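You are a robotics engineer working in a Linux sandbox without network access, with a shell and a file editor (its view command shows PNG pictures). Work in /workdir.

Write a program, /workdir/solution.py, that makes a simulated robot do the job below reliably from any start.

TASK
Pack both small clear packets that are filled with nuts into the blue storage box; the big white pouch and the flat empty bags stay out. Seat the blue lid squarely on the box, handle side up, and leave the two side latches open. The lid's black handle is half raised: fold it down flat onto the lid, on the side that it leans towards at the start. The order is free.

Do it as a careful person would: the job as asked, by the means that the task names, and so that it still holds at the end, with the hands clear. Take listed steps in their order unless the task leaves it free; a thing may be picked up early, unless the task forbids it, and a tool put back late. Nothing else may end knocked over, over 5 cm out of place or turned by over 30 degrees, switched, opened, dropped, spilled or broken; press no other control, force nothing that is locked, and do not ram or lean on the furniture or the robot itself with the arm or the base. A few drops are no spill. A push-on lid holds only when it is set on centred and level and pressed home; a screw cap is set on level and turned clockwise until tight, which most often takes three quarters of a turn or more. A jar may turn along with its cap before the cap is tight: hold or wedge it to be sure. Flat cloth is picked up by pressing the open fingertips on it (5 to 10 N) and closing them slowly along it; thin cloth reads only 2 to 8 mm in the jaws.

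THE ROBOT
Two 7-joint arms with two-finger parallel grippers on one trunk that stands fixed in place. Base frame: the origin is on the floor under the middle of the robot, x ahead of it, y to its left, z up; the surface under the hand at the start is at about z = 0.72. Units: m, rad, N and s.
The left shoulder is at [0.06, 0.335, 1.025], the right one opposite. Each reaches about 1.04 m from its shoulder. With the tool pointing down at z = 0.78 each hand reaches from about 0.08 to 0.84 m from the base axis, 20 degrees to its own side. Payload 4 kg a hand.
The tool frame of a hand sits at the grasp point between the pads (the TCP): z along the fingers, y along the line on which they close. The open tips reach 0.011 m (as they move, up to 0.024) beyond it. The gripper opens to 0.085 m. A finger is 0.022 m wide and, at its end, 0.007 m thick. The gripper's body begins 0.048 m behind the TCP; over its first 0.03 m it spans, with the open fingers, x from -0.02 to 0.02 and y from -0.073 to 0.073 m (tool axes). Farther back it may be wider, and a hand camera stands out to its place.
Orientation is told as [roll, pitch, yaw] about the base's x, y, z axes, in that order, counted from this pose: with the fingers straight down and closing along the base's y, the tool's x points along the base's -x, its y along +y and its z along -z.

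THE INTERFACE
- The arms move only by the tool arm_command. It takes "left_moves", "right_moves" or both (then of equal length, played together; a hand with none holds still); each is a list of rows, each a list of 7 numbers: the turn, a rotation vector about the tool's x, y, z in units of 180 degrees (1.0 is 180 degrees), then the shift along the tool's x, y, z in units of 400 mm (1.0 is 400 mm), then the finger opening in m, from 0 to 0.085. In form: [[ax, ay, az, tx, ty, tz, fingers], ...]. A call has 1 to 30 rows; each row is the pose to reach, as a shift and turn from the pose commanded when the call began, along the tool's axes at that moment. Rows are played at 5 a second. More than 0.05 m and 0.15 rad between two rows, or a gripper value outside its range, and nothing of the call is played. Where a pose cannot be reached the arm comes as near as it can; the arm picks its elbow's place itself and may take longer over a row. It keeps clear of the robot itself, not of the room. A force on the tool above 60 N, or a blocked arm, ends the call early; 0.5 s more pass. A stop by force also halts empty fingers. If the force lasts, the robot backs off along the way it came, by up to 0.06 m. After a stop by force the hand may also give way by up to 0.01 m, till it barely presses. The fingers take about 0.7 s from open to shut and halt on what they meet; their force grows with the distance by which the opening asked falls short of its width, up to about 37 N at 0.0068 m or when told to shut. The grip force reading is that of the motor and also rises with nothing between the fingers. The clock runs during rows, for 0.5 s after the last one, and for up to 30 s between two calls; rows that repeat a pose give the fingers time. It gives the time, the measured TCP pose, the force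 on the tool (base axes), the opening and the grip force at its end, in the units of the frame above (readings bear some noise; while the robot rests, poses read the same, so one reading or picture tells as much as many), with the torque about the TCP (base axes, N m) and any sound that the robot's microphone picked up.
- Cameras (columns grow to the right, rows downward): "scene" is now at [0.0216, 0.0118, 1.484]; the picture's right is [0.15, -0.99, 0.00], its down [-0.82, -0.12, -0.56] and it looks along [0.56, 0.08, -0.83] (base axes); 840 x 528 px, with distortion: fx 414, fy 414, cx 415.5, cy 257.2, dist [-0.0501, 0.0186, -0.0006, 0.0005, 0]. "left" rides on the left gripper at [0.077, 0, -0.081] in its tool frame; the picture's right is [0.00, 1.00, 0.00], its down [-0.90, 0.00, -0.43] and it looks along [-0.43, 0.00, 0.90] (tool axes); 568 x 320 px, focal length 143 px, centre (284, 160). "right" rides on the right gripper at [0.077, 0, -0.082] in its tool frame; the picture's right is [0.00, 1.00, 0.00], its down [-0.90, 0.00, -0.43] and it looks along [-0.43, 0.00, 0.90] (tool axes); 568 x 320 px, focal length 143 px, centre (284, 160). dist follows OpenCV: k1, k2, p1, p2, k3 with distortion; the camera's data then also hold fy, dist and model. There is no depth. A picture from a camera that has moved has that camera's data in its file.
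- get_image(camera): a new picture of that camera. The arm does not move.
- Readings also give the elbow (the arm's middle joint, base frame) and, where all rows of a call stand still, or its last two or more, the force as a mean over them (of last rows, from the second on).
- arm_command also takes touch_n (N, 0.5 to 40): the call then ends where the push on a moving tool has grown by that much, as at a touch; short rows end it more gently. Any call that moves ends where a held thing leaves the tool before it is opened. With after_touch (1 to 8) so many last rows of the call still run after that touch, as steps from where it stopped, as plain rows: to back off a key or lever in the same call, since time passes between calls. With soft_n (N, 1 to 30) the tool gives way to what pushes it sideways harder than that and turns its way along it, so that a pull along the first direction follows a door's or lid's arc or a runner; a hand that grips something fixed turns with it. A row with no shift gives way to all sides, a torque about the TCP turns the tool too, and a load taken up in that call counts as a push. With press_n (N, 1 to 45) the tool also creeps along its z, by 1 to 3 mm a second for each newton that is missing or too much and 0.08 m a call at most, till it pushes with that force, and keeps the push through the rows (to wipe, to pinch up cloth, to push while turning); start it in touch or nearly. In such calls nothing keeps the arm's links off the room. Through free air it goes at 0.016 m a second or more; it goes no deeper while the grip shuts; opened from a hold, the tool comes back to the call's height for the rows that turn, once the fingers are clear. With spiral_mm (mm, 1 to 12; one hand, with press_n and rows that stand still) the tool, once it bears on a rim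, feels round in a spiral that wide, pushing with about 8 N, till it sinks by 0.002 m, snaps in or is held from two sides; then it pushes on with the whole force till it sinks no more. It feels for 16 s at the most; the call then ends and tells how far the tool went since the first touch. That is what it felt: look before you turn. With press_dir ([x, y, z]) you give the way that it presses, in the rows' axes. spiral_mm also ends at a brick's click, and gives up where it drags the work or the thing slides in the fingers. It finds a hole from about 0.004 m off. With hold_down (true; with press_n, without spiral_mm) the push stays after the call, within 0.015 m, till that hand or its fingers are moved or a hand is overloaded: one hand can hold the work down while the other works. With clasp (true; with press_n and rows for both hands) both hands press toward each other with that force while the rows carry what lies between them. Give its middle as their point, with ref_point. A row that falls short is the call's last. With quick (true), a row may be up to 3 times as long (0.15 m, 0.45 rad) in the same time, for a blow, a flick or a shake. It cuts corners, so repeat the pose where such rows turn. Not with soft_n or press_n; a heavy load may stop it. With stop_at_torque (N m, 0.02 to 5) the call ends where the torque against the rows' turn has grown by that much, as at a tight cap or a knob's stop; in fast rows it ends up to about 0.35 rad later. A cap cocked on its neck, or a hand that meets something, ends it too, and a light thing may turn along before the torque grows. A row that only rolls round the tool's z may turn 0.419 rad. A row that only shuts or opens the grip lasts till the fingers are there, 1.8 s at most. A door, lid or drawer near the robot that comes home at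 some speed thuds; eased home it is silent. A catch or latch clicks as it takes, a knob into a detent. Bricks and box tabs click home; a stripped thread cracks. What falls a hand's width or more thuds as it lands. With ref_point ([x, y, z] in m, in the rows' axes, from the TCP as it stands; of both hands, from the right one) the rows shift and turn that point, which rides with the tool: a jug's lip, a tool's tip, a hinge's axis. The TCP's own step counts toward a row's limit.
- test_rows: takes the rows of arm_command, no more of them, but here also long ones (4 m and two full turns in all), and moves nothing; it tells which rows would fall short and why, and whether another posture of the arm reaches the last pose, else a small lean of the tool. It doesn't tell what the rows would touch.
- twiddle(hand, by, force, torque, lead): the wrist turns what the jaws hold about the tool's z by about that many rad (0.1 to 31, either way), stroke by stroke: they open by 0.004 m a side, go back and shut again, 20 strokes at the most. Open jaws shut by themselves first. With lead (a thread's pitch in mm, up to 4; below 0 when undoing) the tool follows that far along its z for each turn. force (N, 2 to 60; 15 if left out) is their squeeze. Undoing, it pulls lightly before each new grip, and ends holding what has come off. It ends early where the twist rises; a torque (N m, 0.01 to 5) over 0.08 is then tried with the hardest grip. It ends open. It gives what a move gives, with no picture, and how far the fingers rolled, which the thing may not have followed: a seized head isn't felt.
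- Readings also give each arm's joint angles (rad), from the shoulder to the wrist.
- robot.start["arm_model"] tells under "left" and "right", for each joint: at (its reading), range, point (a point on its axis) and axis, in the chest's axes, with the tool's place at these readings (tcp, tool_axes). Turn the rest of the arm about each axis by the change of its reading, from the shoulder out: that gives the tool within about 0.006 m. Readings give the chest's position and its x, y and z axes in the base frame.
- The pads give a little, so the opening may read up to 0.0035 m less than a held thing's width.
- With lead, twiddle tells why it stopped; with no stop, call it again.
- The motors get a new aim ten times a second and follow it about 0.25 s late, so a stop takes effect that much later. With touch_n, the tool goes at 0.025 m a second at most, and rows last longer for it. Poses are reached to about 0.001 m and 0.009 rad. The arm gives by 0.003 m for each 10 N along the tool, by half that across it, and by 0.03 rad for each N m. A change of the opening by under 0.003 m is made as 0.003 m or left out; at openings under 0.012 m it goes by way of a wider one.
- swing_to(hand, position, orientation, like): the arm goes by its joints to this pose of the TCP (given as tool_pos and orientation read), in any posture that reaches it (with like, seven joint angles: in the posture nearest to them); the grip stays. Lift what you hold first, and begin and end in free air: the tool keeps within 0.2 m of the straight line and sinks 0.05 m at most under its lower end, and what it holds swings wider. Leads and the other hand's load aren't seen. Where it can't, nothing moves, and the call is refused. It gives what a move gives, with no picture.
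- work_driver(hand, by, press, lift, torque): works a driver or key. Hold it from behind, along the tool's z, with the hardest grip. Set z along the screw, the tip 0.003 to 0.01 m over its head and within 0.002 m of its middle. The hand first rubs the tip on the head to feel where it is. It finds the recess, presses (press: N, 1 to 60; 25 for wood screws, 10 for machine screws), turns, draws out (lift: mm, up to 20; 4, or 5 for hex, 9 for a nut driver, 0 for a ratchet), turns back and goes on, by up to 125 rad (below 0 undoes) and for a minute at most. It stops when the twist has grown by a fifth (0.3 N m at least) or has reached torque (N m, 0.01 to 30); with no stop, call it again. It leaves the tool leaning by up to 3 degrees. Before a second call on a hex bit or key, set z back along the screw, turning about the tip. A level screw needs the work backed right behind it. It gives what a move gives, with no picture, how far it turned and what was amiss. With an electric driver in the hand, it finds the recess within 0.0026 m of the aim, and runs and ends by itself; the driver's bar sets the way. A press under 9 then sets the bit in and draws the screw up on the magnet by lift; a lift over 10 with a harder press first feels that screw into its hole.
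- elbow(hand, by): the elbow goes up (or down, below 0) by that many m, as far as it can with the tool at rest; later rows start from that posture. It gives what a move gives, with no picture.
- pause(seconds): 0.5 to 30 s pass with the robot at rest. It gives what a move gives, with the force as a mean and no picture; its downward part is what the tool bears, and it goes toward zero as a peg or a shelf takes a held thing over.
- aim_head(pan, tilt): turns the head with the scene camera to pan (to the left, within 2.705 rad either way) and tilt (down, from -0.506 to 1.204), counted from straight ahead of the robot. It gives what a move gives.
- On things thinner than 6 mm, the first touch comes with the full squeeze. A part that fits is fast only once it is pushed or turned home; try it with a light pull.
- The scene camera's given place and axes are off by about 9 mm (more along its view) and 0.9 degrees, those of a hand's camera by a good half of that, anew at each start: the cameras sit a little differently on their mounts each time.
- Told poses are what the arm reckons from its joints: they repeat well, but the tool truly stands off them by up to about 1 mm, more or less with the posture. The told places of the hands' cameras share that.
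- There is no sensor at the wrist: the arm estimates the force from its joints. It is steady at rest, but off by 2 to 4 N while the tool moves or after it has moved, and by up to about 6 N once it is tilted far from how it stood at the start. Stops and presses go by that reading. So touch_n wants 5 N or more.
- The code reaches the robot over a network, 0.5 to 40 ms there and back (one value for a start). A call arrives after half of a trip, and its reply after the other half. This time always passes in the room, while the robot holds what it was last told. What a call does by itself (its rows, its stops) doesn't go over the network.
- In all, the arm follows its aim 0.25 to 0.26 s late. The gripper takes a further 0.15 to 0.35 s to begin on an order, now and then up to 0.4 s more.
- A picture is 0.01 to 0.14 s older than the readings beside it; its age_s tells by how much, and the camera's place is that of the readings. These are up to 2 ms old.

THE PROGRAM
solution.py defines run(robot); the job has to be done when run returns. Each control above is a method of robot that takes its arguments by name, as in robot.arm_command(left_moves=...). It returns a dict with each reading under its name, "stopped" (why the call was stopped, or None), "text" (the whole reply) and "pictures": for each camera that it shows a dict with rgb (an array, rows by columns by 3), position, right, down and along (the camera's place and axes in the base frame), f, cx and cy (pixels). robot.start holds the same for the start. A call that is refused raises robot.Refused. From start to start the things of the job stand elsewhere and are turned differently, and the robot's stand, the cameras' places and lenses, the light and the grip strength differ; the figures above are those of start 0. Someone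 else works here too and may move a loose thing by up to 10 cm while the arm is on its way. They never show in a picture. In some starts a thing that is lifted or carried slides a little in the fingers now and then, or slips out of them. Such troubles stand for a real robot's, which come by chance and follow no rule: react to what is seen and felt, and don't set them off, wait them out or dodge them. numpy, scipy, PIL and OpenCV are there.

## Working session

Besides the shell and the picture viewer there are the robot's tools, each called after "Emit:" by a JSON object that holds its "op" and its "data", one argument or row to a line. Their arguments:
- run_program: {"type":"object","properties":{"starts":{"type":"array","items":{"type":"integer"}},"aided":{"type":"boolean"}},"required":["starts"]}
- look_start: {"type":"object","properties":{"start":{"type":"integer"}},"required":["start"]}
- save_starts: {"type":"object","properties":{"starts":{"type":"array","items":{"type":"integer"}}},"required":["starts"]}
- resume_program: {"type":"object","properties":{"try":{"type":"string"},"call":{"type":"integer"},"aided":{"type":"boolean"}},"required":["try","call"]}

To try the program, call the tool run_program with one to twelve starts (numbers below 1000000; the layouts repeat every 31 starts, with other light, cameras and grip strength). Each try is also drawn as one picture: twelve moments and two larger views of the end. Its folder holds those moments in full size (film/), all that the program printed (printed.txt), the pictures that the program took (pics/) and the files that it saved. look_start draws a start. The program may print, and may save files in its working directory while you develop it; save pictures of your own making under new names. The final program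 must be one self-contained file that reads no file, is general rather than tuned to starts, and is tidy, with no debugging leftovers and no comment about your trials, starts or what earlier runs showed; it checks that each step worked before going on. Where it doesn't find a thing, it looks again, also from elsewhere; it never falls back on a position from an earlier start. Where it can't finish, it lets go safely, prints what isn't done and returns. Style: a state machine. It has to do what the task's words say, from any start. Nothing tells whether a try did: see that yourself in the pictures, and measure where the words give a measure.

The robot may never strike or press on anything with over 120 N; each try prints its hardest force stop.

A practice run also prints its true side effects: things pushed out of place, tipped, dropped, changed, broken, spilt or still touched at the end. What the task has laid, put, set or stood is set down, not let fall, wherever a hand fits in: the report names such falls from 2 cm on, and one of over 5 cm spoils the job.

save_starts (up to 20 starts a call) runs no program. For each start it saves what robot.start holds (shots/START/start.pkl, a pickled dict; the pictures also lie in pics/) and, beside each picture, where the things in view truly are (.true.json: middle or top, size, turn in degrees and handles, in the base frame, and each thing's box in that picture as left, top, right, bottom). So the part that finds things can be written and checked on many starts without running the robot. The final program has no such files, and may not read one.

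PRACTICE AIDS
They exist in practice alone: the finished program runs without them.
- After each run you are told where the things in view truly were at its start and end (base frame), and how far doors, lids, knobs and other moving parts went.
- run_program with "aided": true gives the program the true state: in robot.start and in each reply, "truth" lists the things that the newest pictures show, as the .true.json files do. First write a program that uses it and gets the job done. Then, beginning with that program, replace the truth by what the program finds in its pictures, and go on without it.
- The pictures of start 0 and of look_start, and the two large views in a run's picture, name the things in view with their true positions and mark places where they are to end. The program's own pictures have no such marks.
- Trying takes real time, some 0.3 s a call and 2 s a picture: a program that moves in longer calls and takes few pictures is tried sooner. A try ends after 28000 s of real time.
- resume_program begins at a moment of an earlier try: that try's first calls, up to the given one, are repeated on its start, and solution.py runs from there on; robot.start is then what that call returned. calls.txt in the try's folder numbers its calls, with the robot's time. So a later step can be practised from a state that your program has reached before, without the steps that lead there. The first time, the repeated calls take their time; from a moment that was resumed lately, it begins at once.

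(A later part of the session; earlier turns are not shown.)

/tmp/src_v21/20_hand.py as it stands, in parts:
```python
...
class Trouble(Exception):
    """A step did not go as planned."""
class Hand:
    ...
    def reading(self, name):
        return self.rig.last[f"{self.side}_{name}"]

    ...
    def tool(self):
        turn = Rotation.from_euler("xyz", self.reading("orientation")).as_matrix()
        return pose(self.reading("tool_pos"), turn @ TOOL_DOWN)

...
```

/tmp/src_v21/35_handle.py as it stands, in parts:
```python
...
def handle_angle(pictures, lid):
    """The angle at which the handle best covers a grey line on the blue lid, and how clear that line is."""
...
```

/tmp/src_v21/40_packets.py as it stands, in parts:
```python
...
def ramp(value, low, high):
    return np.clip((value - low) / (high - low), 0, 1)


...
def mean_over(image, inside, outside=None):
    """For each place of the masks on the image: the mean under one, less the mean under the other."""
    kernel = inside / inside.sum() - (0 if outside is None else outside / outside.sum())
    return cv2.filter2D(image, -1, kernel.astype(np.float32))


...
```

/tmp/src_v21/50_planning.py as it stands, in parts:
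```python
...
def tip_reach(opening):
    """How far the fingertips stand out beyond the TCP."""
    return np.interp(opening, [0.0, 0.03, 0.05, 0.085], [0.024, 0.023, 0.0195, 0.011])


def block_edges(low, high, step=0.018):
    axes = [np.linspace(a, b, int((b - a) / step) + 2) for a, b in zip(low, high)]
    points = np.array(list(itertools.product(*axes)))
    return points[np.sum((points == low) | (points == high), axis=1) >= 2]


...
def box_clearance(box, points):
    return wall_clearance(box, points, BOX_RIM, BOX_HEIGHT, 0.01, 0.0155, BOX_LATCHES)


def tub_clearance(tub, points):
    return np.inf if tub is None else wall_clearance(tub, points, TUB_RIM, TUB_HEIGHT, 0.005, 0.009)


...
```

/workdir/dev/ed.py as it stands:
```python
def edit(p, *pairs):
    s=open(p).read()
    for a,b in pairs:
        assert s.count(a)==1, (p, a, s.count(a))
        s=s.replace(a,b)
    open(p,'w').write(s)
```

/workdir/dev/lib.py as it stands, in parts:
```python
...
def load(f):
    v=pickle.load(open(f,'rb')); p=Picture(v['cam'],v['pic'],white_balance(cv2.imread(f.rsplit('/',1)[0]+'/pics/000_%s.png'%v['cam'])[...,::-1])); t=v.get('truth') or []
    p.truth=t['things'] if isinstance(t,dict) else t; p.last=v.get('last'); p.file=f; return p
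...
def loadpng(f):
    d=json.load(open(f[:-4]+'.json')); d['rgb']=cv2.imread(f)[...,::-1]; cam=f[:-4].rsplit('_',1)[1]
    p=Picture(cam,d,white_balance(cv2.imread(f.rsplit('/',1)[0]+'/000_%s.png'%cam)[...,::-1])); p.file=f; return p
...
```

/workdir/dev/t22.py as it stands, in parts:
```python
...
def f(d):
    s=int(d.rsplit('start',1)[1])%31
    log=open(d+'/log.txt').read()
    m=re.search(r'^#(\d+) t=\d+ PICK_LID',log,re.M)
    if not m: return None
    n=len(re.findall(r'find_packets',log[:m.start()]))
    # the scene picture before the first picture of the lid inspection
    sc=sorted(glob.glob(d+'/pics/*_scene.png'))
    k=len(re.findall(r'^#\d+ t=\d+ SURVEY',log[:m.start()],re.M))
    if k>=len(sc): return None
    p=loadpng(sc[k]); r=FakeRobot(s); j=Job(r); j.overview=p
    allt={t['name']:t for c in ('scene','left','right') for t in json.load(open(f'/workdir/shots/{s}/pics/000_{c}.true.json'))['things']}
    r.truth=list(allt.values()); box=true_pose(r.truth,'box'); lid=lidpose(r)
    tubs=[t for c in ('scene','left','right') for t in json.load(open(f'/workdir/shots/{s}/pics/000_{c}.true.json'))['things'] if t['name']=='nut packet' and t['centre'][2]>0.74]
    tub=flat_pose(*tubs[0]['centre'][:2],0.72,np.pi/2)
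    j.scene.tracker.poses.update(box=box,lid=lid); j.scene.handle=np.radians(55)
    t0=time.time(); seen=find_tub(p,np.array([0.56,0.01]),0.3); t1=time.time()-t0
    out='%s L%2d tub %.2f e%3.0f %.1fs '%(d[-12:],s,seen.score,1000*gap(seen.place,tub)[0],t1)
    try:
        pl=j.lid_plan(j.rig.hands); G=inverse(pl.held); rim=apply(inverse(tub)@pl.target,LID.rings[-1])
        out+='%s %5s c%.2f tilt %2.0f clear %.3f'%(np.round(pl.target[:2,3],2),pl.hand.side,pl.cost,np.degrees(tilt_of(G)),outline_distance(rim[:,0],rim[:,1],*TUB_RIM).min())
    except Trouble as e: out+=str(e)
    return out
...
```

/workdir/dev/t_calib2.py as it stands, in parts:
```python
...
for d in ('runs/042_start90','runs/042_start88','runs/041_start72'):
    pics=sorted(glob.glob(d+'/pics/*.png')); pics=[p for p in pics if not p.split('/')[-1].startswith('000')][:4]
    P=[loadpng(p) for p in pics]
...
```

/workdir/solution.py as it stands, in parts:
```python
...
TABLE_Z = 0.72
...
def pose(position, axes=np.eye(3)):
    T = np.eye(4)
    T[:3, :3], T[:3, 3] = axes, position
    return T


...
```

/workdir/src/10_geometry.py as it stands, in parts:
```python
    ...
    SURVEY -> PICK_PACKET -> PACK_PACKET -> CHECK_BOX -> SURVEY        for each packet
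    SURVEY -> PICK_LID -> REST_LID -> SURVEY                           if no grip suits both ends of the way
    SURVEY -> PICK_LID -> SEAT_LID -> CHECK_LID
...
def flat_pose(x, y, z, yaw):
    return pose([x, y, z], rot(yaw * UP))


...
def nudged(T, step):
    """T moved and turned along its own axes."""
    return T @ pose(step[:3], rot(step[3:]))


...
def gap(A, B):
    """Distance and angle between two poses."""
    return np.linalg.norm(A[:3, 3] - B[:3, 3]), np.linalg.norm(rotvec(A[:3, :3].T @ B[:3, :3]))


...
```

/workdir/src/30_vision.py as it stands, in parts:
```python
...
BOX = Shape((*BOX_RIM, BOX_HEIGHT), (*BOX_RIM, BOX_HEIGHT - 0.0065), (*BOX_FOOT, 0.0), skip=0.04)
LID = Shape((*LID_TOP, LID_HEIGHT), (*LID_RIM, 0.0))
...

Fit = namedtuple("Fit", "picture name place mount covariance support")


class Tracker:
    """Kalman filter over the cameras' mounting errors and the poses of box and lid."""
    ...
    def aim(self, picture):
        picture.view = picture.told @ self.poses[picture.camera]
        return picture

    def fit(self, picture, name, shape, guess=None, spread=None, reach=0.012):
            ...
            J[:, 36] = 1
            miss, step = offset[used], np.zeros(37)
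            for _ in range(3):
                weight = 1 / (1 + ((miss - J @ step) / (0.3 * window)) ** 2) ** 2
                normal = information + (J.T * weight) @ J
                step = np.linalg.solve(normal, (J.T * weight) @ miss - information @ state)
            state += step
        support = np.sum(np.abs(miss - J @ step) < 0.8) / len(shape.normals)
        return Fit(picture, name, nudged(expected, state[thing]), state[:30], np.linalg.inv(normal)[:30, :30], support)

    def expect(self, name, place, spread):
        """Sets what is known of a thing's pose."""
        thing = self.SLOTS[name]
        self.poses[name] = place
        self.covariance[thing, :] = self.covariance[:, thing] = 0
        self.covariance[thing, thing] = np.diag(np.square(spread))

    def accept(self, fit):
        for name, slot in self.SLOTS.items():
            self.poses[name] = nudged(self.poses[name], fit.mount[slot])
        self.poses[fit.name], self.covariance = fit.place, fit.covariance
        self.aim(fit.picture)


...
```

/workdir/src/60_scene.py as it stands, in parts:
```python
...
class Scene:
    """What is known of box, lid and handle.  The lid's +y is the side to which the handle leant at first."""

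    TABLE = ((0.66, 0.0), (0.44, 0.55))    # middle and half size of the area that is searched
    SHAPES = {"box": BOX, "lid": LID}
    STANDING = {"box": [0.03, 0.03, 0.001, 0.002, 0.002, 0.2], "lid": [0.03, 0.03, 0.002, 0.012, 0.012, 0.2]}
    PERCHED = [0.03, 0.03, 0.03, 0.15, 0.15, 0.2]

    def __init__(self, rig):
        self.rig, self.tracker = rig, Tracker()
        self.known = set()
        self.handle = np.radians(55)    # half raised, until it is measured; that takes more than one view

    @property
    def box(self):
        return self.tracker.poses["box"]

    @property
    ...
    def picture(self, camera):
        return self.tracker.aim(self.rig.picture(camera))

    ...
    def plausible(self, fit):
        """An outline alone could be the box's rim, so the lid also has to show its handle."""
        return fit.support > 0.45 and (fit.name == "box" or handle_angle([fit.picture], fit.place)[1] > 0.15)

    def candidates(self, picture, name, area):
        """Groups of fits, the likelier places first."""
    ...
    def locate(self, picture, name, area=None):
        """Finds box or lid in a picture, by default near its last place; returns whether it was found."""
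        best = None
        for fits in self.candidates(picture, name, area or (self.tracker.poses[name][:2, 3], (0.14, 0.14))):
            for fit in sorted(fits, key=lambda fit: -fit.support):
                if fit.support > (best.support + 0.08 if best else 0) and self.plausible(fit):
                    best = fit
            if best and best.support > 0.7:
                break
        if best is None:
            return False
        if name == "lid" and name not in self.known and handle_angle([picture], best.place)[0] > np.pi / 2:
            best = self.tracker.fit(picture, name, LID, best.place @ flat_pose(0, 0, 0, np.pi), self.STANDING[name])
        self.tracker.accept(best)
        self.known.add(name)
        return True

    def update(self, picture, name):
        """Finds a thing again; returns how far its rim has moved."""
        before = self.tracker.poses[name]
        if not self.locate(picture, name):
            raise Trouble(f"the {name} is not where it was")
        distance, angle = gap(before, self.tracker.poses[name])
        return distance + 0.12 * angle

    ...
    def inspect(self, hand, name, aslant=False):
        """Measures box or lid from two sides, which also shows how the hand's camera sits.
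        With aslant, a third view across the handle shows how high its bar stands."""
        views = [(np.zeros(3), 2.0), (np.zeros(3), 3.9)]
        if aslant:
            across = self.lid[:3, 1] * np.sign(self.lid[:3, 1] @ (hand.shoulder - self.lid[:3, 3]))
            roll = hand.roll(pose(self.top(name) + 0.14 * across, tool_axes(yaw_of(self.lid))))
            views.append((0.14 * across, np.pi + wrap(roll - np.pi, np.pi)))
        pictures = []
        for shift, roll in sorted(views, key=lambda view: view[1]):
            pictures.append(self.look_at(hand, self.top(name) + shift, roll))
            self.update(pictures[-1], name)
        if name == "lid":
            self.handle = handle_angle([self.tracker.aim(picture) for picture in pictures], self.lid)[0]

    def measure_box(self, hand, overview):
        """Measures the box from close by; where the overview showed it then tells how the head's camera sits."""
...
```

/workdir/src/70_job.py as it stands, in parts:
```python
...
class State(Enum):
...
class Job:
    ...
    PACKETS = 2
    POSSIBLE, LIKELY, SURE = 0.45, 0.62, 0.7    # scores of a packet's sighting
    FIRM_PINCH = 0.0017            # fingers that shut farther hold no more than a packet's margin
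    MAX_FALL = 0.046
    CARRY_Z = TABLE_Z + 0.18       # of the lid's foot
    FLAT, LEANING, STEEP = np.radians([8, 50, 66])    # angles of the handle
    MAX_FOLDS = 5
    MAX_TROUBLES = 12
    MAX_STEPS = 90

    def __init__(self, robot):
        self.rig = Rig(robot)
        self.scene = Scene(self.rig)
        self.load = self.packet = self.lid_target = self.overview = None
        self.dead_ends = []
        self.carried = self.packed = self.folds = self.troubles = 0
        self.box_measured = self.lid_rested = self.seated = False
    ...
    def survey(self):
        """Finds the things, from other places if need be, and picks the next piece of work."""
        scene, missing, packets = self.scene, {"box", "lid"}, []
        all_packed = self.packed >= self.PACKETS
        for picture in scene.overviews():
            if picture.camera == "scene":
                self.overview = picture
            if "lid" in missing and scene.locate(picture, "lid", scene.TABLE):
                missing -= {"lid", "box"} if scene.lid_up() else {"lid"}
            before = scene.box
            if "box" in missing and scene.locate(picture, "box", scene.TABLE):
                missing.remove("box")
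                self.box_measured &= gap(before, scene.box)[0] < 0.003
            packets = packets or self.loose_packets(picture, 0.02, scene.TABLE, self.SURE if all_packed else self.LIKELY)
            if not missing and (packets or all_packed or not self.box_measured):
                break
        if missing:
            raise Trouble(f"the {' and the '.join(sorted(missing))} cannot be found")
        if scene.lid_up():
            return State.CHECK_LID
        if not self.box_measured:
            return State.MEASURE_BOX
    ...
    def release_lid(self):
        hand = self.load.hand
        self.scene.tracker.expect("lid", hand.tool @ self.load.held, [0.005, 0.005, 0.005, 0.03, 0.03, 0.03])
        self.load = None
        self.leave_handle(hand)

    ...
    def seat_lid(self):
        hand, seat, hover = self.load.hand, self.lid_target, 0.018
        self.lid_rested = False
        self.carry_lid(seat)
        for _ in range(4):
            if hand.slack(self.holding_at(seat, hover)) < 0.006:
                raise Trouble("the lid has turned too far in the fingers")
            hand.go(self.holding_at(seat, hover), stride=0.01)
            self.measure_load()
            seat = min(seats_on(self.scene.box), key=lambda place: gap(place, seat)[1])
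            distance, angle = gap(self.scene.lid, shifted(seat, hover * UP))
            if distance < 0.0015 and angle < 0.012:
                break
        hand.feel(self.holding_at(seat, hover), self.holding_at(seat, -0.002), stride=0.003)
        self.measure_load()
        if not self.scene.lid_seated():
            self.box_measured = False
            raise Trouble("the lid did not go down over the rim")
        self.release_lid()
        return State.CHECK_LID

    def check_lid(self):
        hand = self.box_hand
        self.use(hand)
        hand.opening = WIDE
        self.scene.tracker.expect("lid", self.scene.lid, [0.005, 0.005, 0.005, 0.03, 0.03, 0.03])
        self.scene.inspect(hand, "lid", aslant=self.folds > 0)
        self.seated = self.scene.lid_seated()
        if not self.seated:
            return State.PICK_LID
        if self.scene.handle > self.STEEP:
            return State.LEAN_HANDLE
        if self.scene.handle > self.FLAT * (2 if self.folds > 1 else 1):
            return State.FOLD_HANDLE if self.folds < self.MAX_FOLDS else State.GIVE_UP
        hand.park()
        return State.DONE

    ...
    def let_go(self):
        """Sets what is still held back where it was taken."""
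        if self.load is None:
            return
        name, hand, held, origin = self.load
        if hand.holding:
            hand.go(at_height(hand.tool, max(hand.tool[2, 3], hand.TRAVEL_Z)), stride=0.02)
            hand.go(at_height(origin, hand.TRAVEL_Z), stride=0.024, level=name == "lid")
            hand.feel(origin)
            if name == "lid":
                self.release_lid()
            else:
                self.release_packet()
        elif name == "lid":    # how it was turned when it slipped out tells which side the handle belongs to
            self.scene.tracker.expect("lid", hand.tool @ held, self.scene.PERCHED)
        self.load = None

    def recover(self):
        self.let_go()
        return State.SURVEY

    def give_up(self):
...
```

```bash
cd /workdir && cat > dev/t_plaus.py <<'E'
exec(open('/workdir/dev/lib.py').read())
import multiprocessing as mp
def one(d):
    f=[p for p in sorted(glob.glob(d+'/pics/*scene.png')) if not p.split('/')[-1].startswith('000')][0]
    s=Scene(None); p=s.tracker.aim(loadpng(f)); out=[]
    fits=next(s.candidates(p,'lid',s.TABLE))
    for fit in sorted(fits,key=lambda f:-f.support)[:3]:
        a,sc=handle_angle([p],fit.place)
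        t=copy.deepcopy(s.tracker); q=copy.copy(p); t.accept(fit._replace(picture=q)); a2,sc2=handle_angle([q],fit.place)
        out.append('%.2f h %3.0f %.2f aimed %3.0f %.2f'%(fit.support,np.degrees(a),sc,np.degrees(a2),sc2))
    return d[-11:]+' | '+' | '.join(out)
ds=sorted(sum((glob.glob('/workdir/runs/0%d_start*'%n) for n in (37,38,41,42)),[]))
with mp.Pool(2) as p:
    for r in p.imap(one,ds): print(r)
E
OMP_NUM_THREADS=1 python dev/t_plaus.py
```

```text
037_start48 | 1.00 h 127 0.41 aimed 125 0.41 | 0.45 h  94 0.02 aimed  96 0.02 | 0.45 h 166 0.02 aimed 168 0.02
037_start49 | 1.00 h  59 0.39 aimed  54 0.40 | 1.00 h  59 0.39 aimed  54 0.40 | 0.38 h   4 0.03 aimed   4 0.03
037_start50 | 1.00 h 125 0.35 aimed 124 0.37 | 0.35 h 157 0.02 aimed 159 0.02 | 0.33 h 179 0.02 aimed 176 0.02
037_start51 | 1.00 h 121 0.40 aimed 125 0.42 | 0.61 h 172 0.09 aimed  26 0.00 | 0.50 h  52 0.00 aimed  14 0.12
037_start52 | 1.00 h 163 0.04 aimed 122 0.52 | 0.73 h  -8 0.11 aimed   6 0.11 | 0.71 h 188 0.20 aimed 168 0.19
037_start53 | 1.00 h  32 0.30 aimed  55 0.40 | 0.42 h  29 0.01 aimed  33 0.01 | 0.34 h  13 0.04 aimed  18 0.05
037_start54 | 1.00 h 144 0.40 aimed 126 0.43 | 0.64 h   2 0.02 aimed 171 0.02 | 0.55 h  53 0.35 aimed  56 0.01
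037_start55 | 1.00 h 165 0.51 aimed 120 0.49 | 0.72 h  -5 0.07 aimed  -8 0.14 | 0.72 h  49 0.04 aimed 175 0.17
037_start56 | 1.00 h 121 0.49 aimed 126 0.50 | 0.70 h  -8 0.03 aimed  98 0.01 | 0.54 h  -8 0.03 aimed 135 0.02
037_start57 | 1.00 h 169 0.44 aimed 143 0.40 | 0.75 h 188 0.14 aimed 188 0.17 | 0.71 h  -8 0.12 aimed   6 0.10
037_start58 | 1.00 h  63 0.40 aimed  54 0.44 | 0.37 h  -8 0.03 aimed  -8 0.03 | 0.27 h  84 0.02 aimed  88 0.01
037_start59 | 1.00 h 133 0.40 aimed 127 0.40 | 0.42 h  21 0.01 aimed  30 0.01 | 0.38 h   6 0.06 aimed  17 0.06
038_start50 | 1.00 h 125 0.35 aimed 125 0.37 | 0.35 h 157 0.02 aimed 159 0.02 | 0.33 h 178 0.02 aimed 177 0.02
038_start60 | 0.94 h  51 0.37 aimed  54 0.37 | 0.94 h  51 0.37 aimed  54 0.37 | 0.39 h 156 0.01 aimed 168 0.01
038_start61 | 1.00 h  67 0.22 aimed  54 0.27 | 0.53 h 170 0.01 aimed 162 0.01 | 0.45 h 182 0.01 aimed   1 0.01
038_start62 | 1.00 h 130 0.39 aimed 125 0.39 | 0.66 h  60 0.01 aimed 172 0.01 | 0.66 h  54 0.01 aimed  12 0.01
038_start63 | 1.00 h  66 0.44 aimed  55 0.44 | 0.73 h 167 0.04 aimed  71 0.01 | 0.73 h   6 0.04 aimed 140 0.02
038_start64 | 1.00 h 130 0.33 aimed 126 0.42 | 1.00 h 130 0.33 aimed 126 0.42 | 0.38 h 159 0.02 aimed 156 0.02
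038_start65 | 1.00 h  52 0.32 aimed  55 0.33 | 0.29 h 110 0.01 aimed 110 0.01 | 0.22 h  92 0.02 aimed  90 0.02
038_start66 | 1.00 h 122 0.43 aimed 124 0.45 | 0.64 h 188 0.27 aimed   5 0.02 | 0.57 h 132 0.02 aimed 151 0.03
038_start67 | 1.00 h  59 0.33 aimed  55 0.39 | 1.00 h  61 0.33 aimed  56 0.39 | 0.68 h   5 0.01 aimed  -8 0.02
038_start68 | 1.00 h  50 0.26 aimed  55 0.37 | 0.39 h   1 0.02 aimed   3 0.02 | 0.38 h  67 0.02 aimed  69 0.01
038_start69 | 1.00 h 126 0.40 aimed 124 0.40 | 0.39 h  56 0.02 aimed  57 0.02 | 0.38 h  62 0.01 aimed  57 0.01
038_start70 | 1.00 h 121 0.28 aimed 124 0.37 | 0.34 h 155 0.01 aimed 154 0.01 | 0.30 h 172 0.02 aimed 175 0.02
041_start70 | 1.00 h 118 0.30 aimed 122 0.38 | 0.36 h  18 0.01 aimed  21 0.01 | 0.31 h 175 0.02 aimed 178 0.02
041_start71 | 1.00 h  42 0.41 aimed  55 0.43 | 0.40 h 175 0.01 aimed  78 0.01 | 0.36 h  -2 0.01 aimed 187 0.02
041_start72 | 1.00 h 124 0.03 aimed 125 0.38 | 0.38 h 188 0.01 aimed 188 0.02 | 0.36 h 188 0.02 aimed 188 0.02
041_start73 | 1.00 h  65 0.44 aimed  55 0.43 | 0.73 h 172 0.03 aimed 145 0.01 | 0.73 h  -1 0.04 aimed 145 0.01
041_start74 | 0.96 h  49 0.34 aimed  55 0.36 | 0.38 h  -8 0.02 aimed  -8 0.02 | 0.38 h  35 0.01 aimed  32 0.01
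041_start75 | 1.00 h 137 0.37 aimed 125 0.43 | 0.37 h  52 0.01 aimed  50 0.01 | 0.36 h 129 0.02 aimed 131 0.02
041_start76 | 1.00 h 127 0.29 aimed 124 0.31 | 1.00 h 128 0.29 aimed 124 0.31 | 0.33 h 177 0.02 aimed 179 0.02
041_start77 | 1.00 h  58 0.32 aimed  55 0.32 | 1.00 h  59 0.32 aimed  56 0.32 | 0.62 h  -8 0.38 aimed  11 0.01
041_start78 | 0.99 h  54 0.38 aimed  53 0.38 | 0.73 h 175 0.05 aimed  62 0.01 | 0.66 h 188 0.24 aimed  24 0.02
041_start79 | 1.00 h  98 0.48 aimed 125 0.42 | 1.00 h 103 0.49 aimed 125 0.41 | 0.73 h  35 0.01 aimed 109 0.01
041_start80 | 1.00 h  66 0.40 aimed  54 0.42 | 1.00 h  66 0.40 aimed  54 0.42 | 0.39 h 166 0.02 aimed 168 0.02
041_start81 | 1.00 h 128 0.40 aimed 124 0.41 | 0.39 h 158 0.02 aimed 152 0.02 | 0.33 h 167 0.02 aimed 171 0.02
042_start82 | 1.00 h 126 0.41 aimed 125 0.39 | 0.64 h 180 0.20 aimed  52 0.01 | 0.55 h  89 0.02 aimed  26 0.03
042_start83 | 1.00 h 166 0.58 aimed 118 0.57 | 0.73 h  32 0.11 aimed 168 0.17 | 0.72 h  -6 0.12 aimed   1 0.10
042_start84 | 1.00 h  58 0.44 aimed  54 0.42 | 0.38 h  -8 0.04 aimed  -8 0.05 | 0.27 h 186 0.01 aimed  64 0.01
042_start85 | 1.00 h 109 0.45 aimed 126 0.43 | 0.74 h   7 0.02 aimed 161 0.01 | 0.65 h 156 0.05 aimed 188 0.01
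042_start86 | 1.00 h 153 0.46 aimed 122 0.47 | 0.72 h 188 0.03 aimed 177 0.13 | 0.45 h  12 0.07 aimed  21 0.07
042_start87 | 1.00 h 120 0.38 aimed 125 0.40 | 0.57 h  -8 0.03 aimed  39 0.01 | 0.52 h   2 0.02 aimed 142 0.01
042_start88 | 1.00 h 129 0.10 aimed 141 0.42 | 0.73 h 188 0.14 aimed 188 0.18 | 0.71 h  -8 0.19 aimed  10 0.14
042_start89 | 1.00 h  64 0.44 aimed  54 0.46 | 0.35 h  -8 0.03 aimed  -8 0.03 | 0.27 h 148 0.01 aimed 147 0.01
042_start90 | 1.00 h 125 0.38 aimed 127 0.38 | 0.61 h  -7 0.03 aimed 120 0.01 | 0.44 h 169 0.00 aimed 159 0.00
042_start91 | 0.93 h  48 0.37 aimed  55 0.40 | 0.93 h  48 0.37 aimed  55 0.40 | 0.30 h 174 0.02 aimed 180 0.02
042_start92 | 1.00 h  54 0.33 aimed  54 0.34 | 0.38 h  39 0.02 aimed  36 0.02 | 0.38 h 174 0.02 aimed 171 0.02
042_start93 | 1.00 h 134 0.34 aimed 124 0.35 | 0.66 h  -2 0.01 aimed 160 0.01 | 0.66 h 188 0.01 aimed 167 0.01
```

```bash
cd /workdir && python - <<'E'
import sys; sys.path.insert(0,'dev')
from ed import edit
edit('src/30_vision.py',
('''Fit = namedtuple("Fit", "picture name place mount covariance support")
''','''# apparent: where the picture shows the thing as long as the camera's pose is not corrected by the fit
Fit = namedtuple("Fit", "picture name place apparent mount covariance support")
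'''),
('''        return Fit(picture, name, nudged(expected, state[thing]), state[:30], np.linalg.inv(normal)[:30, :30], support)
''','''        return Fit(picture, name, nudged(expected, state[thing]), picture.view @ seen, state[:30],
                   np.linalg.inv(normal)[:30, :30], support)
'''))
edit('src/60_scene.py',
('''    PERCHED = [0.03, 0.03, 0.03, 0.15, 0.15, 0.2]
''','''    PERCHED = [0.03, 0.03, 0.03, 0.15, 0.15, 0.2]
    NEARLY = [0.005, 0.005, 0.005, 0.03, 0.03, 0.03]
    HALF_TURN = flat_pose(0, 0, 0, np.pi)
'''),
('''        self.handle = np.radians(55)    # half raised, until it is measured; that takes more than one view
''','''        self.handle = np.radians(55)    # half raised, until it is measured; that takes more than one view
        self.handle_measured = False
'''),
('handle_angle([fit.picture], fit.place)[1] > 0.15)','handle_angle([fit.picture], fit.apparent)[1] > 0.15)'),
('''        if name == "lid" and name not in self.known and handle_angle([picture], best.place)[0] > np.pi / 2:
            best = self.tracker.fit(picture, name, LID, best.place @ flat_pose(0, 0, 0, np.pi), self.STANDING[name])
''','''        if name not in self.known:
            if name == "lid" and handle_angle([picture], best.apparent)[0] > np.pi / 2:
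                best = self.tracker.fit(picture, name, LID, best.place @ self.HALF_TURN, self.STANDING[name])
        elif name == "box" and picture.camera == "scene" and gap(best.place, self.box)[0] < 0.015:
            best = self.tracker.fit(picture, name, BOX, best.apparent)    # so little is the camera's own error
'''),
('''            self.handle = handle_angle([self.tracker.aim(picture) for picture in pictures], self.lid)[0]
''','''            self.measure_handle([self.tracker.aim(picture) for picture in pictures])

    def measure_handle(self, pictures):
        """The first measure, taken before the lid is touched, settles the side to which the handle belongs."""
        self.handle = handle_angle(pictures, self.lid)[0]
        if not self.handle_measured and self.handle > np.pi / 2:
            self.tracker.expect("lid", self.lid @ self.HALF_TURN, self.NEARLY)
            self.handle = np.pi - self.handle
        self.handle_measured = True
'''))
edit('src/70_job.py',
('self.scene.tracker.expect("lid", hand.tool @ self.load.held, [0.005, 0.005, 0.005, 0.03, 0.03, 0.03])','self.scene.tracker.expect("lid", hand.tool @ self.load.held, Scene.NEARLY)'),
('self.scene.tracker.expect("lid", self.scene.lid, [0.005, 0.005, 0.005, 0.03, 0.03, 0.03])','self.scene.tracker.expect("lid", self.scene.lid, Scene.NEARLY)'),
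('self.scene.tracker.expect("lid", hand.tool @ held, self.scene.PERCHED)','self.scene.tracker.expect("lid", hand.tool @ held, Scene.PERCHED)'),
('''            self.box_measured = False
            raise Trouble("the lid did not go down''','''            raise Trouble("the lid did not go down'''),
('''    def recover(self):
        self.let_go()
''','''    def recover(self):
        self.box_measured = False
        self.let_go()
'''),
('self.box_measured &= gap(before, scene.box)[0] < 0.003','self.box_measured &= gap(before, scene.box)[0] < 0.005'))
E
OMP_NUM_THREADS=1 python dev/t_calib.py | cut -d'|' -f1,3 | awk '{print $1,$3,$4,"first",$6,"moved",$8,$10,$11,$12,$13}' | column -c 200
```

```text
bash: column: command not found
```

```bash
cd /workdir && cat > dev/t_calib.py <<'E'
exec(open('/workdir/dev/lib.py').read())
import re, multiprocessing as mp
def one(d):
    pics=sorted(glob.glob(d+'/pics/*.png')); pics=[p for p in pics if not p.split('/')[-1].startswith('000')][:4]
    if [p.rsplit('_',1)[1][:-4]=='scene' for p in pics]!=[True,False,False,True]: return d+' other order'
    P=[loadpng(p) for p in pics]
    sup=[]; _a=Tracker.accept
    def acc(self,fit): sup.append(fit.support); _a(self,fit)
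    Tracker.accept=acc
    s=Scene(None); o=s.tracker.aim(P[0]); s.locate(o,'lid',s.TABLE); s.locate(o,'box',s.TABLE); first=s.box
    def insp(hand,name):
        for p in P[1:3]: s.update(s.tracker.aim(p),'box')
    s.inspect=insp; s.measure_box(None,o)
    before=s.box; o=s.tracker.aim(P[3]); a=s.locate(o,'lid',s.TABLE); b=s.locate(o,'box',s.TABLE); Tracker.accept=_a
    log=open(d+'/log.txt').read(); log=log[log.index('PICK_LID'):]
    m=re.findall(r'(?:left|right) lid sup \S+ \((\S+) (\S+) (\S+) y(\S+)',log)[1]; G=flat_pose(*map(float,m[:3]),np.radians(float(m[3])))
    return '%s %d first %4.1f moved %.1f lid err %4.1f yaw %4.0f sup %s'%(d[-11:],a and b,1e3*gap(first,before)[0],1e3*gap(before,s.box)[0],1e3*gap(G,s.lid)[0],np.degrees(gap(G,s.lid)[1]),' '.join('%.2f'%x for x in sup))
ds=sorted(sum((glob.glob('/workdir/runs/0%d_start*'%n) for n in (37,38,41,42)),[]))
with mp.Pool(2) as p:
    for r in p.imap(one,ds): print(r)
E
OMP_NUM_THREADS=1 python dev/t_calib.py
```

```text
037_start48 1 first  8.9 moved 0.0 lid err  1.2 yaw    0 sup 1.00 0.98 0.93 0.88 0.98 1.00 0.98
037_start49 1 first 20.5 moved 0.0 lid err  2.7 yaw    1 sup 1.00 0.89 0.88 0.94 0.88 1.00 0.89
037_start50 1 first  7.0 moved 0.0 lid err  4.0 yaw    0 sup 1.00 0.93 0.89 0.89 0.93 1.00 0.94
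037_start51 1 first 17.6 moved 0.0 lid err  0.2 yaw    0 sup 1.00 1.00 0.79 0.87 1.00 1.00 1.00
037_start52 1 first 20.4 moved 0.0 lid err  3.4 yaw    1 sup 1.00 1.00 0.91 0.92 1.00 1.00 1.00
037_start53 1 first 13.8 moved 0.0 lid err  4.0 yaw    0 sup 1.00 1.00 0.92 1.00 0.97 1.00 1.00
037_start54 1 first  5.4 moved 0.0 lid err  1.8 yaw    0 sup 1.00 1.00 0.96 0.90 1.00 1.00 1.00
037_start55 1 first 20.8 moved 0.0 lid err  1.8 yaw    1 sup 1.00 0.93 0.93 0.99 0.95 1.00 0.95
037_start56 1 first 10.9 moved 0.0 lid err  2.4 yaw    0 sup 1.00 0.93 0.98 0.98 0.93 1.00 0.93
037_start57 1 first  7.3 moved 0.0 lid err  5.1 yaw    1 sup 1.00 0.91 0.84 0.91 0.90 1.00 0.91
037_start58 1 first 16.5 moved 0.0 lid err  3.8 yaw    0 sup 1.00 0.90 0.91 0.90 0.92 1.00 0.91
037_start59 1 first 19.1 moved 0.1 lid err  5.0 yaw    1 sup 1.00 1.00 0.94 0.93 0.99 1.00 1.00
038_start50 1 first  7.3 moved 0.0 lid err  3.9 yaw    0 sup 1.00 0.93 0.89 0.88 0.93 1.00 0.93
038_start60 1 first 10.8 moved 0.0 lid err  1.4 yaw    0 sup 0.94 0.94 0.82 0.84 0.94 0.94 0.95
038_start61 1 first 21.5 moved 0.1 lid err  4.3 yaw    0 sup 1.00 0.88 0.94 0.96 0.92 1.00 0.91
038_start62 1 first 25.8 moved 0.0 lid err  2.1 yaw    1 sup 1.00 1.00 0.88 0.84 0.99 1.00 0.99
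038_start63 1 first  9.3 moved 0.1 lid err  0.7 yaw    0 sup 1.00 0.92 0.95 0.88 0.92 1.00 0.92
038_start64 1 first 11.1 moved 0.0 lid err  5.9 yaw    1 sup 1.00 0.88 0.82 0.84 0.90 1.00 0.91
038_start65 1 first 25.3 moved 0.1 lid err  4.2 yaw    1 sup 1.00 0.91 0.87 0.83 0.90 1.00 0.90
038_start66 1 first 20.5 moved 0.0 lid err  3.0 yaw    1 sup 1.00 1.00 0.93 0.87 1.00 1.00 1.00
038_start67 1 first 16.2 moved 0.1 lid err  3.7 yaw    1 sup 1.00 1.00 0.92 0.74 1.00 1.00 1.00
038_start68 1 first 18.2 moved 0.1 lid err  3.4 yaw    0 sup 1.00 0.88 0.93 0.84 0.90 1.00 0.89
038_start69 1 first 10.5 moved 0.0 lid err  3.2 yaw    0 sup 1.00 0.91 0.96 0.92 0.91 1.00 0.90
038_start70 1 first  5.8 moved 0.0 lid err  6.0 yaw    1 sup 1.00 0.94 0.95 0.95 0.94 1.00 0.94
041_start70 1 first  5.0 moved 0.0 lid err  6.1 yaw    1 sup 1.00 0.94 0.98 0.94 0.93 1.00 0.93
041_start71 1 first 20.3 moved 0.0 lid err  4.3 yaw    0 sup 1.00 1.00 0.94 0.97 0.92 1.00 0.98
041_start72 1 first 15.7 moved 0.0 lid err  7.2 yaw    1 sup 1.00 0.93 0.93 0.88 0.93 1.00 0.93
041_start73 1 first 14.6 moved 0.0 lid err  2.6 yaw    0 sup 1.00 0.91 0.83 0.97 0.92 1.00 0.92
041_start74 1 first  7.9 moved 0.0 lid err  1.8 yaw    0 sup 0.96 0.92 0.82 0.89 0.92 0.96 0.89
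041_start75 1 first  2.3 moved 0.0 lid err  0.9 yaw    0 sup 1.00 0.95 0.96 0.95 0.95 1.00 0.95
041_start76 1 first 12.1 moved 0.0 lid err  2.4 yaw    0 sup 1.00 0.94 0.93 0.94 0.94 1.00 0.94
041_start77 1 first 13.4 moved 0.1 lid err  2.7 yaw    0 sup 1.00 1.00 0.89 0.94 1.00 1.00 1.00
041_start78 1 first 28.1 moved 0.1 lid err  3.5 yaw    0 sup 0.99 1.00 0.92 0.74 1.00 0.99 1.00
041_start79 1 first 21.6 moved 0.0 lid err  1.6 yaw    1 sup 1.00 0.98 0.89 0.88 0.98 1.00 0.98
041_start80 1 first  8.0 moved 0.1 lid err  5.5 yaw    1 sup 1.00 0.92 0.92 1.00 0.93 1.00 0.92
041_start81 1 first 15.2 moved 0.1 lid err  5.2 yaw    1 sup 1.00 0.95 0.83 0.95 0.94 1.00 0.94
042_start82 1 first 11.1 moved 0.0 lid err  5.1 yaw    1 sup 1.00 1.00 0.96 0.87 1.00 1.00 1.00
042_start83 1 first 16.7 moved 0.0 lid err  2.5 yaw    1 sup 1.00 1.00 0.93 0.92 1.00 1.00 1.00
042_start84 1 first  5.9 moved 0.0 lid err  6.8 yaw    1 sup 1.00 0.99 0.94 1.00 0.97 1.00 0.99
042_start85 1 first 13.1 moved 0.0 lid err  4.5 yaw    0 sup 1.00 1.00 0.93 0.90 1.00 1.00 1.00
042_start86 1 first 11.4 moved 0.0 lid err  1.5 yaw    0 sup 1.00 0.94 0.95 0.99 0.94 1.00 0.93
042_start87 1 first 10.7 moved 0.1 lid err  5.6 yaw    1 sup 1.00 0.93 0.87 0.96 0.94 1.00 0.94
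042_start88 1 first 21.6 moved 0.0 lid err  8.8 yaw    0 sup 1.00 0.90 0.87 0.91 0.91 1.00 0.90
042_start89 1 first  8.6 moved 0.0 lid err  3.0 yaw    0 sup 1.00 0.90 0.89 0.96 0.90 1.00 0.89
042_start90 1 first 31.4 moved 0.2 lid err 11.1 yaw    1 sup 1.00 1.00 0.94 0.95 0.83 1.00 0.84
042_start91 1 first  1.2 moved 0.0 lid err  2.6 yaw    0 sup 0.93 0.94 0.82 0.82 0.92 0.94 0.94
042_start92 1 first 17.8 moved 0.0 lid err  4.4 yaw    0 sup 1.00 0.92 0.94 0.99 0.92 1.00 0.90
042_start93 1 first 11.8 moved 0.0 lid err  2.8 yaw    1 sup 1.00 1.00 0.89 0.85 1.00 1.00 1.00
```

```bash
cd /workdir && python - <<'E'
import sys; sys.path.insert(0,'dev')
from ed import edit
edit('src/70_job.py',
('MAX_STEPS = 90','MAX_STEPS = 130'),
('''        if not self.seated:
            return State.PICK_LID
''','''        if not self.seated:
            self.box_measured = False
            return State.PICK_LID
'''),
('''        all_packed = self.packed >= self.PACKETS
''','''        all_packed = self.packed >= self.PACKETS
        least_score = self.SURE if all_packed else self.LIKELY
'''),
('scene.TABLE, self.SURE if all_packed else self.LIKELY)','scene.TABLE, least_score)'))
E
awk 'length>120{print FILENAME":"FNR": "length": "$0}' src/*.py
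```

```text
src/20_hand.py:142: 123:         if np.abs(np.subtract(self.reading("joint angles"), self.POSTURE)).max() > 1.0 and self.tool[2, 3] > self.TRAVEL_Z:
src/40_packets.py:31: 124:         yield np.where(np.abs(local[..., 1 - axis]) < half[1 - axis] - corner, sign * local[..., axis] - half[axis], np.inf)
src/40_packets.py:71: 123:     line = ramp(cv2.morphologyEx(pale, cv2.MORPH_TOPHAT, cv2.getStructuringElement(cv2.MORPH_ELLIPSE, (7, 7))), 0.03, 0.12)
src/40_packets.py:75: 121:         return mean_over(line, (out < 0) & (out > -0.004), (np.abs(out + 0.002) > 0.004) & (np.abs(out + 0.002) < 0.008))
src/50_planning.py:40: 121:     fingers = block_edges((-0.011, -opening / 2 - 0.009, -0.02), (0.011, opening / 2 + 0.009, tip_reach(opening)), 0.008)
src/50_planning.py:83: 122:     """The tool's pose that pinches a packet, offset from its middle towards the camera; across it where there is room."""
src/50_planning.py:91: 123:         T = pose(np.append(packet[:2, 3] + aside, TABLE_Z + 0.011 * abs(np.sin(tilt))) - tip_reach(0.0) * axes[:, 2], axes)
src/50_planning.py:99: 121:             tight = np.maximum(0.014 - box_clearance(box, points), 0) + np.maximum(0.008 - tub_clearance(tub, points), 0)
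src/50_planning.py:109: 124:     """Brings a held packet as close as can be to the height floor in the box; gives the height left and the tool's pose."""
src/50_planning.py:153: 124:     """The best way to take the lid by its handle and set it down at one of the targets; its cost is infinite if none is."""
```

```bash
cd /workdir && python - <<'E'
import sys; sys.path.insert(0,'dev')
from ed import edit
edit('src/20_hand.py',
('''        if np.abs(np.subtract(self.reading("joint angles"), self.POSTURE)).max() > 1.0 and self.tool[2, 3] > self.TRAVEL_Z:
''','''        drift = np.abs(np.subtract(self.reading("joint angles"), self.POSTURE)).max()
        if drift > 1.0 and self.tool[2, 3] > self.TRAVEL_Z:
'''))
edit('src/40_packets.py',
('''        yield np.where(np.abs(local[..., 1 - axis]) < half[1 - axis] - corner, sign * local[..., axis] - half[axis], np.inf)
''','''        beside = np.abs(local[..., 1 - axis]) < half[1 - axis] - corner
        yield np.where(beside, sign * local[..., axis] - half[axis], np.inf)
'''),
('''    line = ramp(cv2.morphologyEx(pale, cv2.MORPH_TOPHAT, cv2.getStructuringElement(cv2.MORPH_ELLIPSE, (7, 7))), 0.03, 0.12)
''','''    disc = cv2.getStructuringElement(cv2.MORPH_ELLIPSE, (7, 7))
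    line = ramp(cv2.morphologyEx(pale, cv2.MORPH_TOPHAT, disc), 0.03, 0.12)
'''),
('''        return mean_over(line, (out < 0) & (out > -0.004), (np.abs(out + 0.002) > 0.004) & (np.abs(out + 0.002) < 0.008))
''','''        aside = np.abs(out + 0.002)
        return mean_over(line, (out < 0) & (out > -0.004), (aside > 0.004) & (aside < 0.008))
'''))
edit('src/50_planning.py',
('''    fingers = block_edges((-0.011, -opening / 2 - 0.009, -0.02), (0.011, opening / 2 + 0.009, tip_reach(opening)), 0.008)
''','''    span = opening / 2 + 0.009
    fingers = block_edges((-0.011, -span, -0.02), (0.011, span, tip_reach(opening)), 0.008)
'''),
('''    """The tool's pose that pinches a packet, offset from its middle towards the camera; across it where there is room."""
''','''    """The tool's pose that pinches a packet, offset from its middle towards the camera; across it if there is room."""
'''),
('''        T = pose(np.append(packet[:2, 3] + aside, TABLE_Z + 0.011 * abs(np.sin(tilt))) - tip_reach(0.0) * axes[:, 2], axes)
''','''        tips = np.append(packet[:2, 3] + aside, TABLE_Z + 0.011 * abs(np.sin(tilt)))
        T = pose(tips - tip_reach(0.0) * axes[:, 2], axes)
'''),
('''            tight = np.maximum(0.014 - box_clearance(box, points), 0) + np.maximum(0.008 - tub_clearance(tub, points), 0)
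''','''            tight = np.maximum(0.014 - box_clearance(box, points), 0)
            tight += np.maximum(0.008 - tub_clearance(tub, points), 0)
'''),
('''    """Brings a held packet as close as can be to the height floor in the box; gives the height left and the tool's pose."""
''','''    """Brings a held packet as low as can be over the floor in the box; gives the height left and the tool's pose."""
'''),
('''    """The best way to take the lid by its handle and set it down at one of the targets; its cost is infinite if none is."""
''','''    """The best way to take the lid by its handle and set it down at a target; the cost is infinite if none is."""
'''))
E
awk 'length>120{print FILENAME":"FNR": "length}' src/*.py; ./build.sh dev; python -m pyflakes solution.py 2>/dev/null | head
```

```text
1538 solution.py
```

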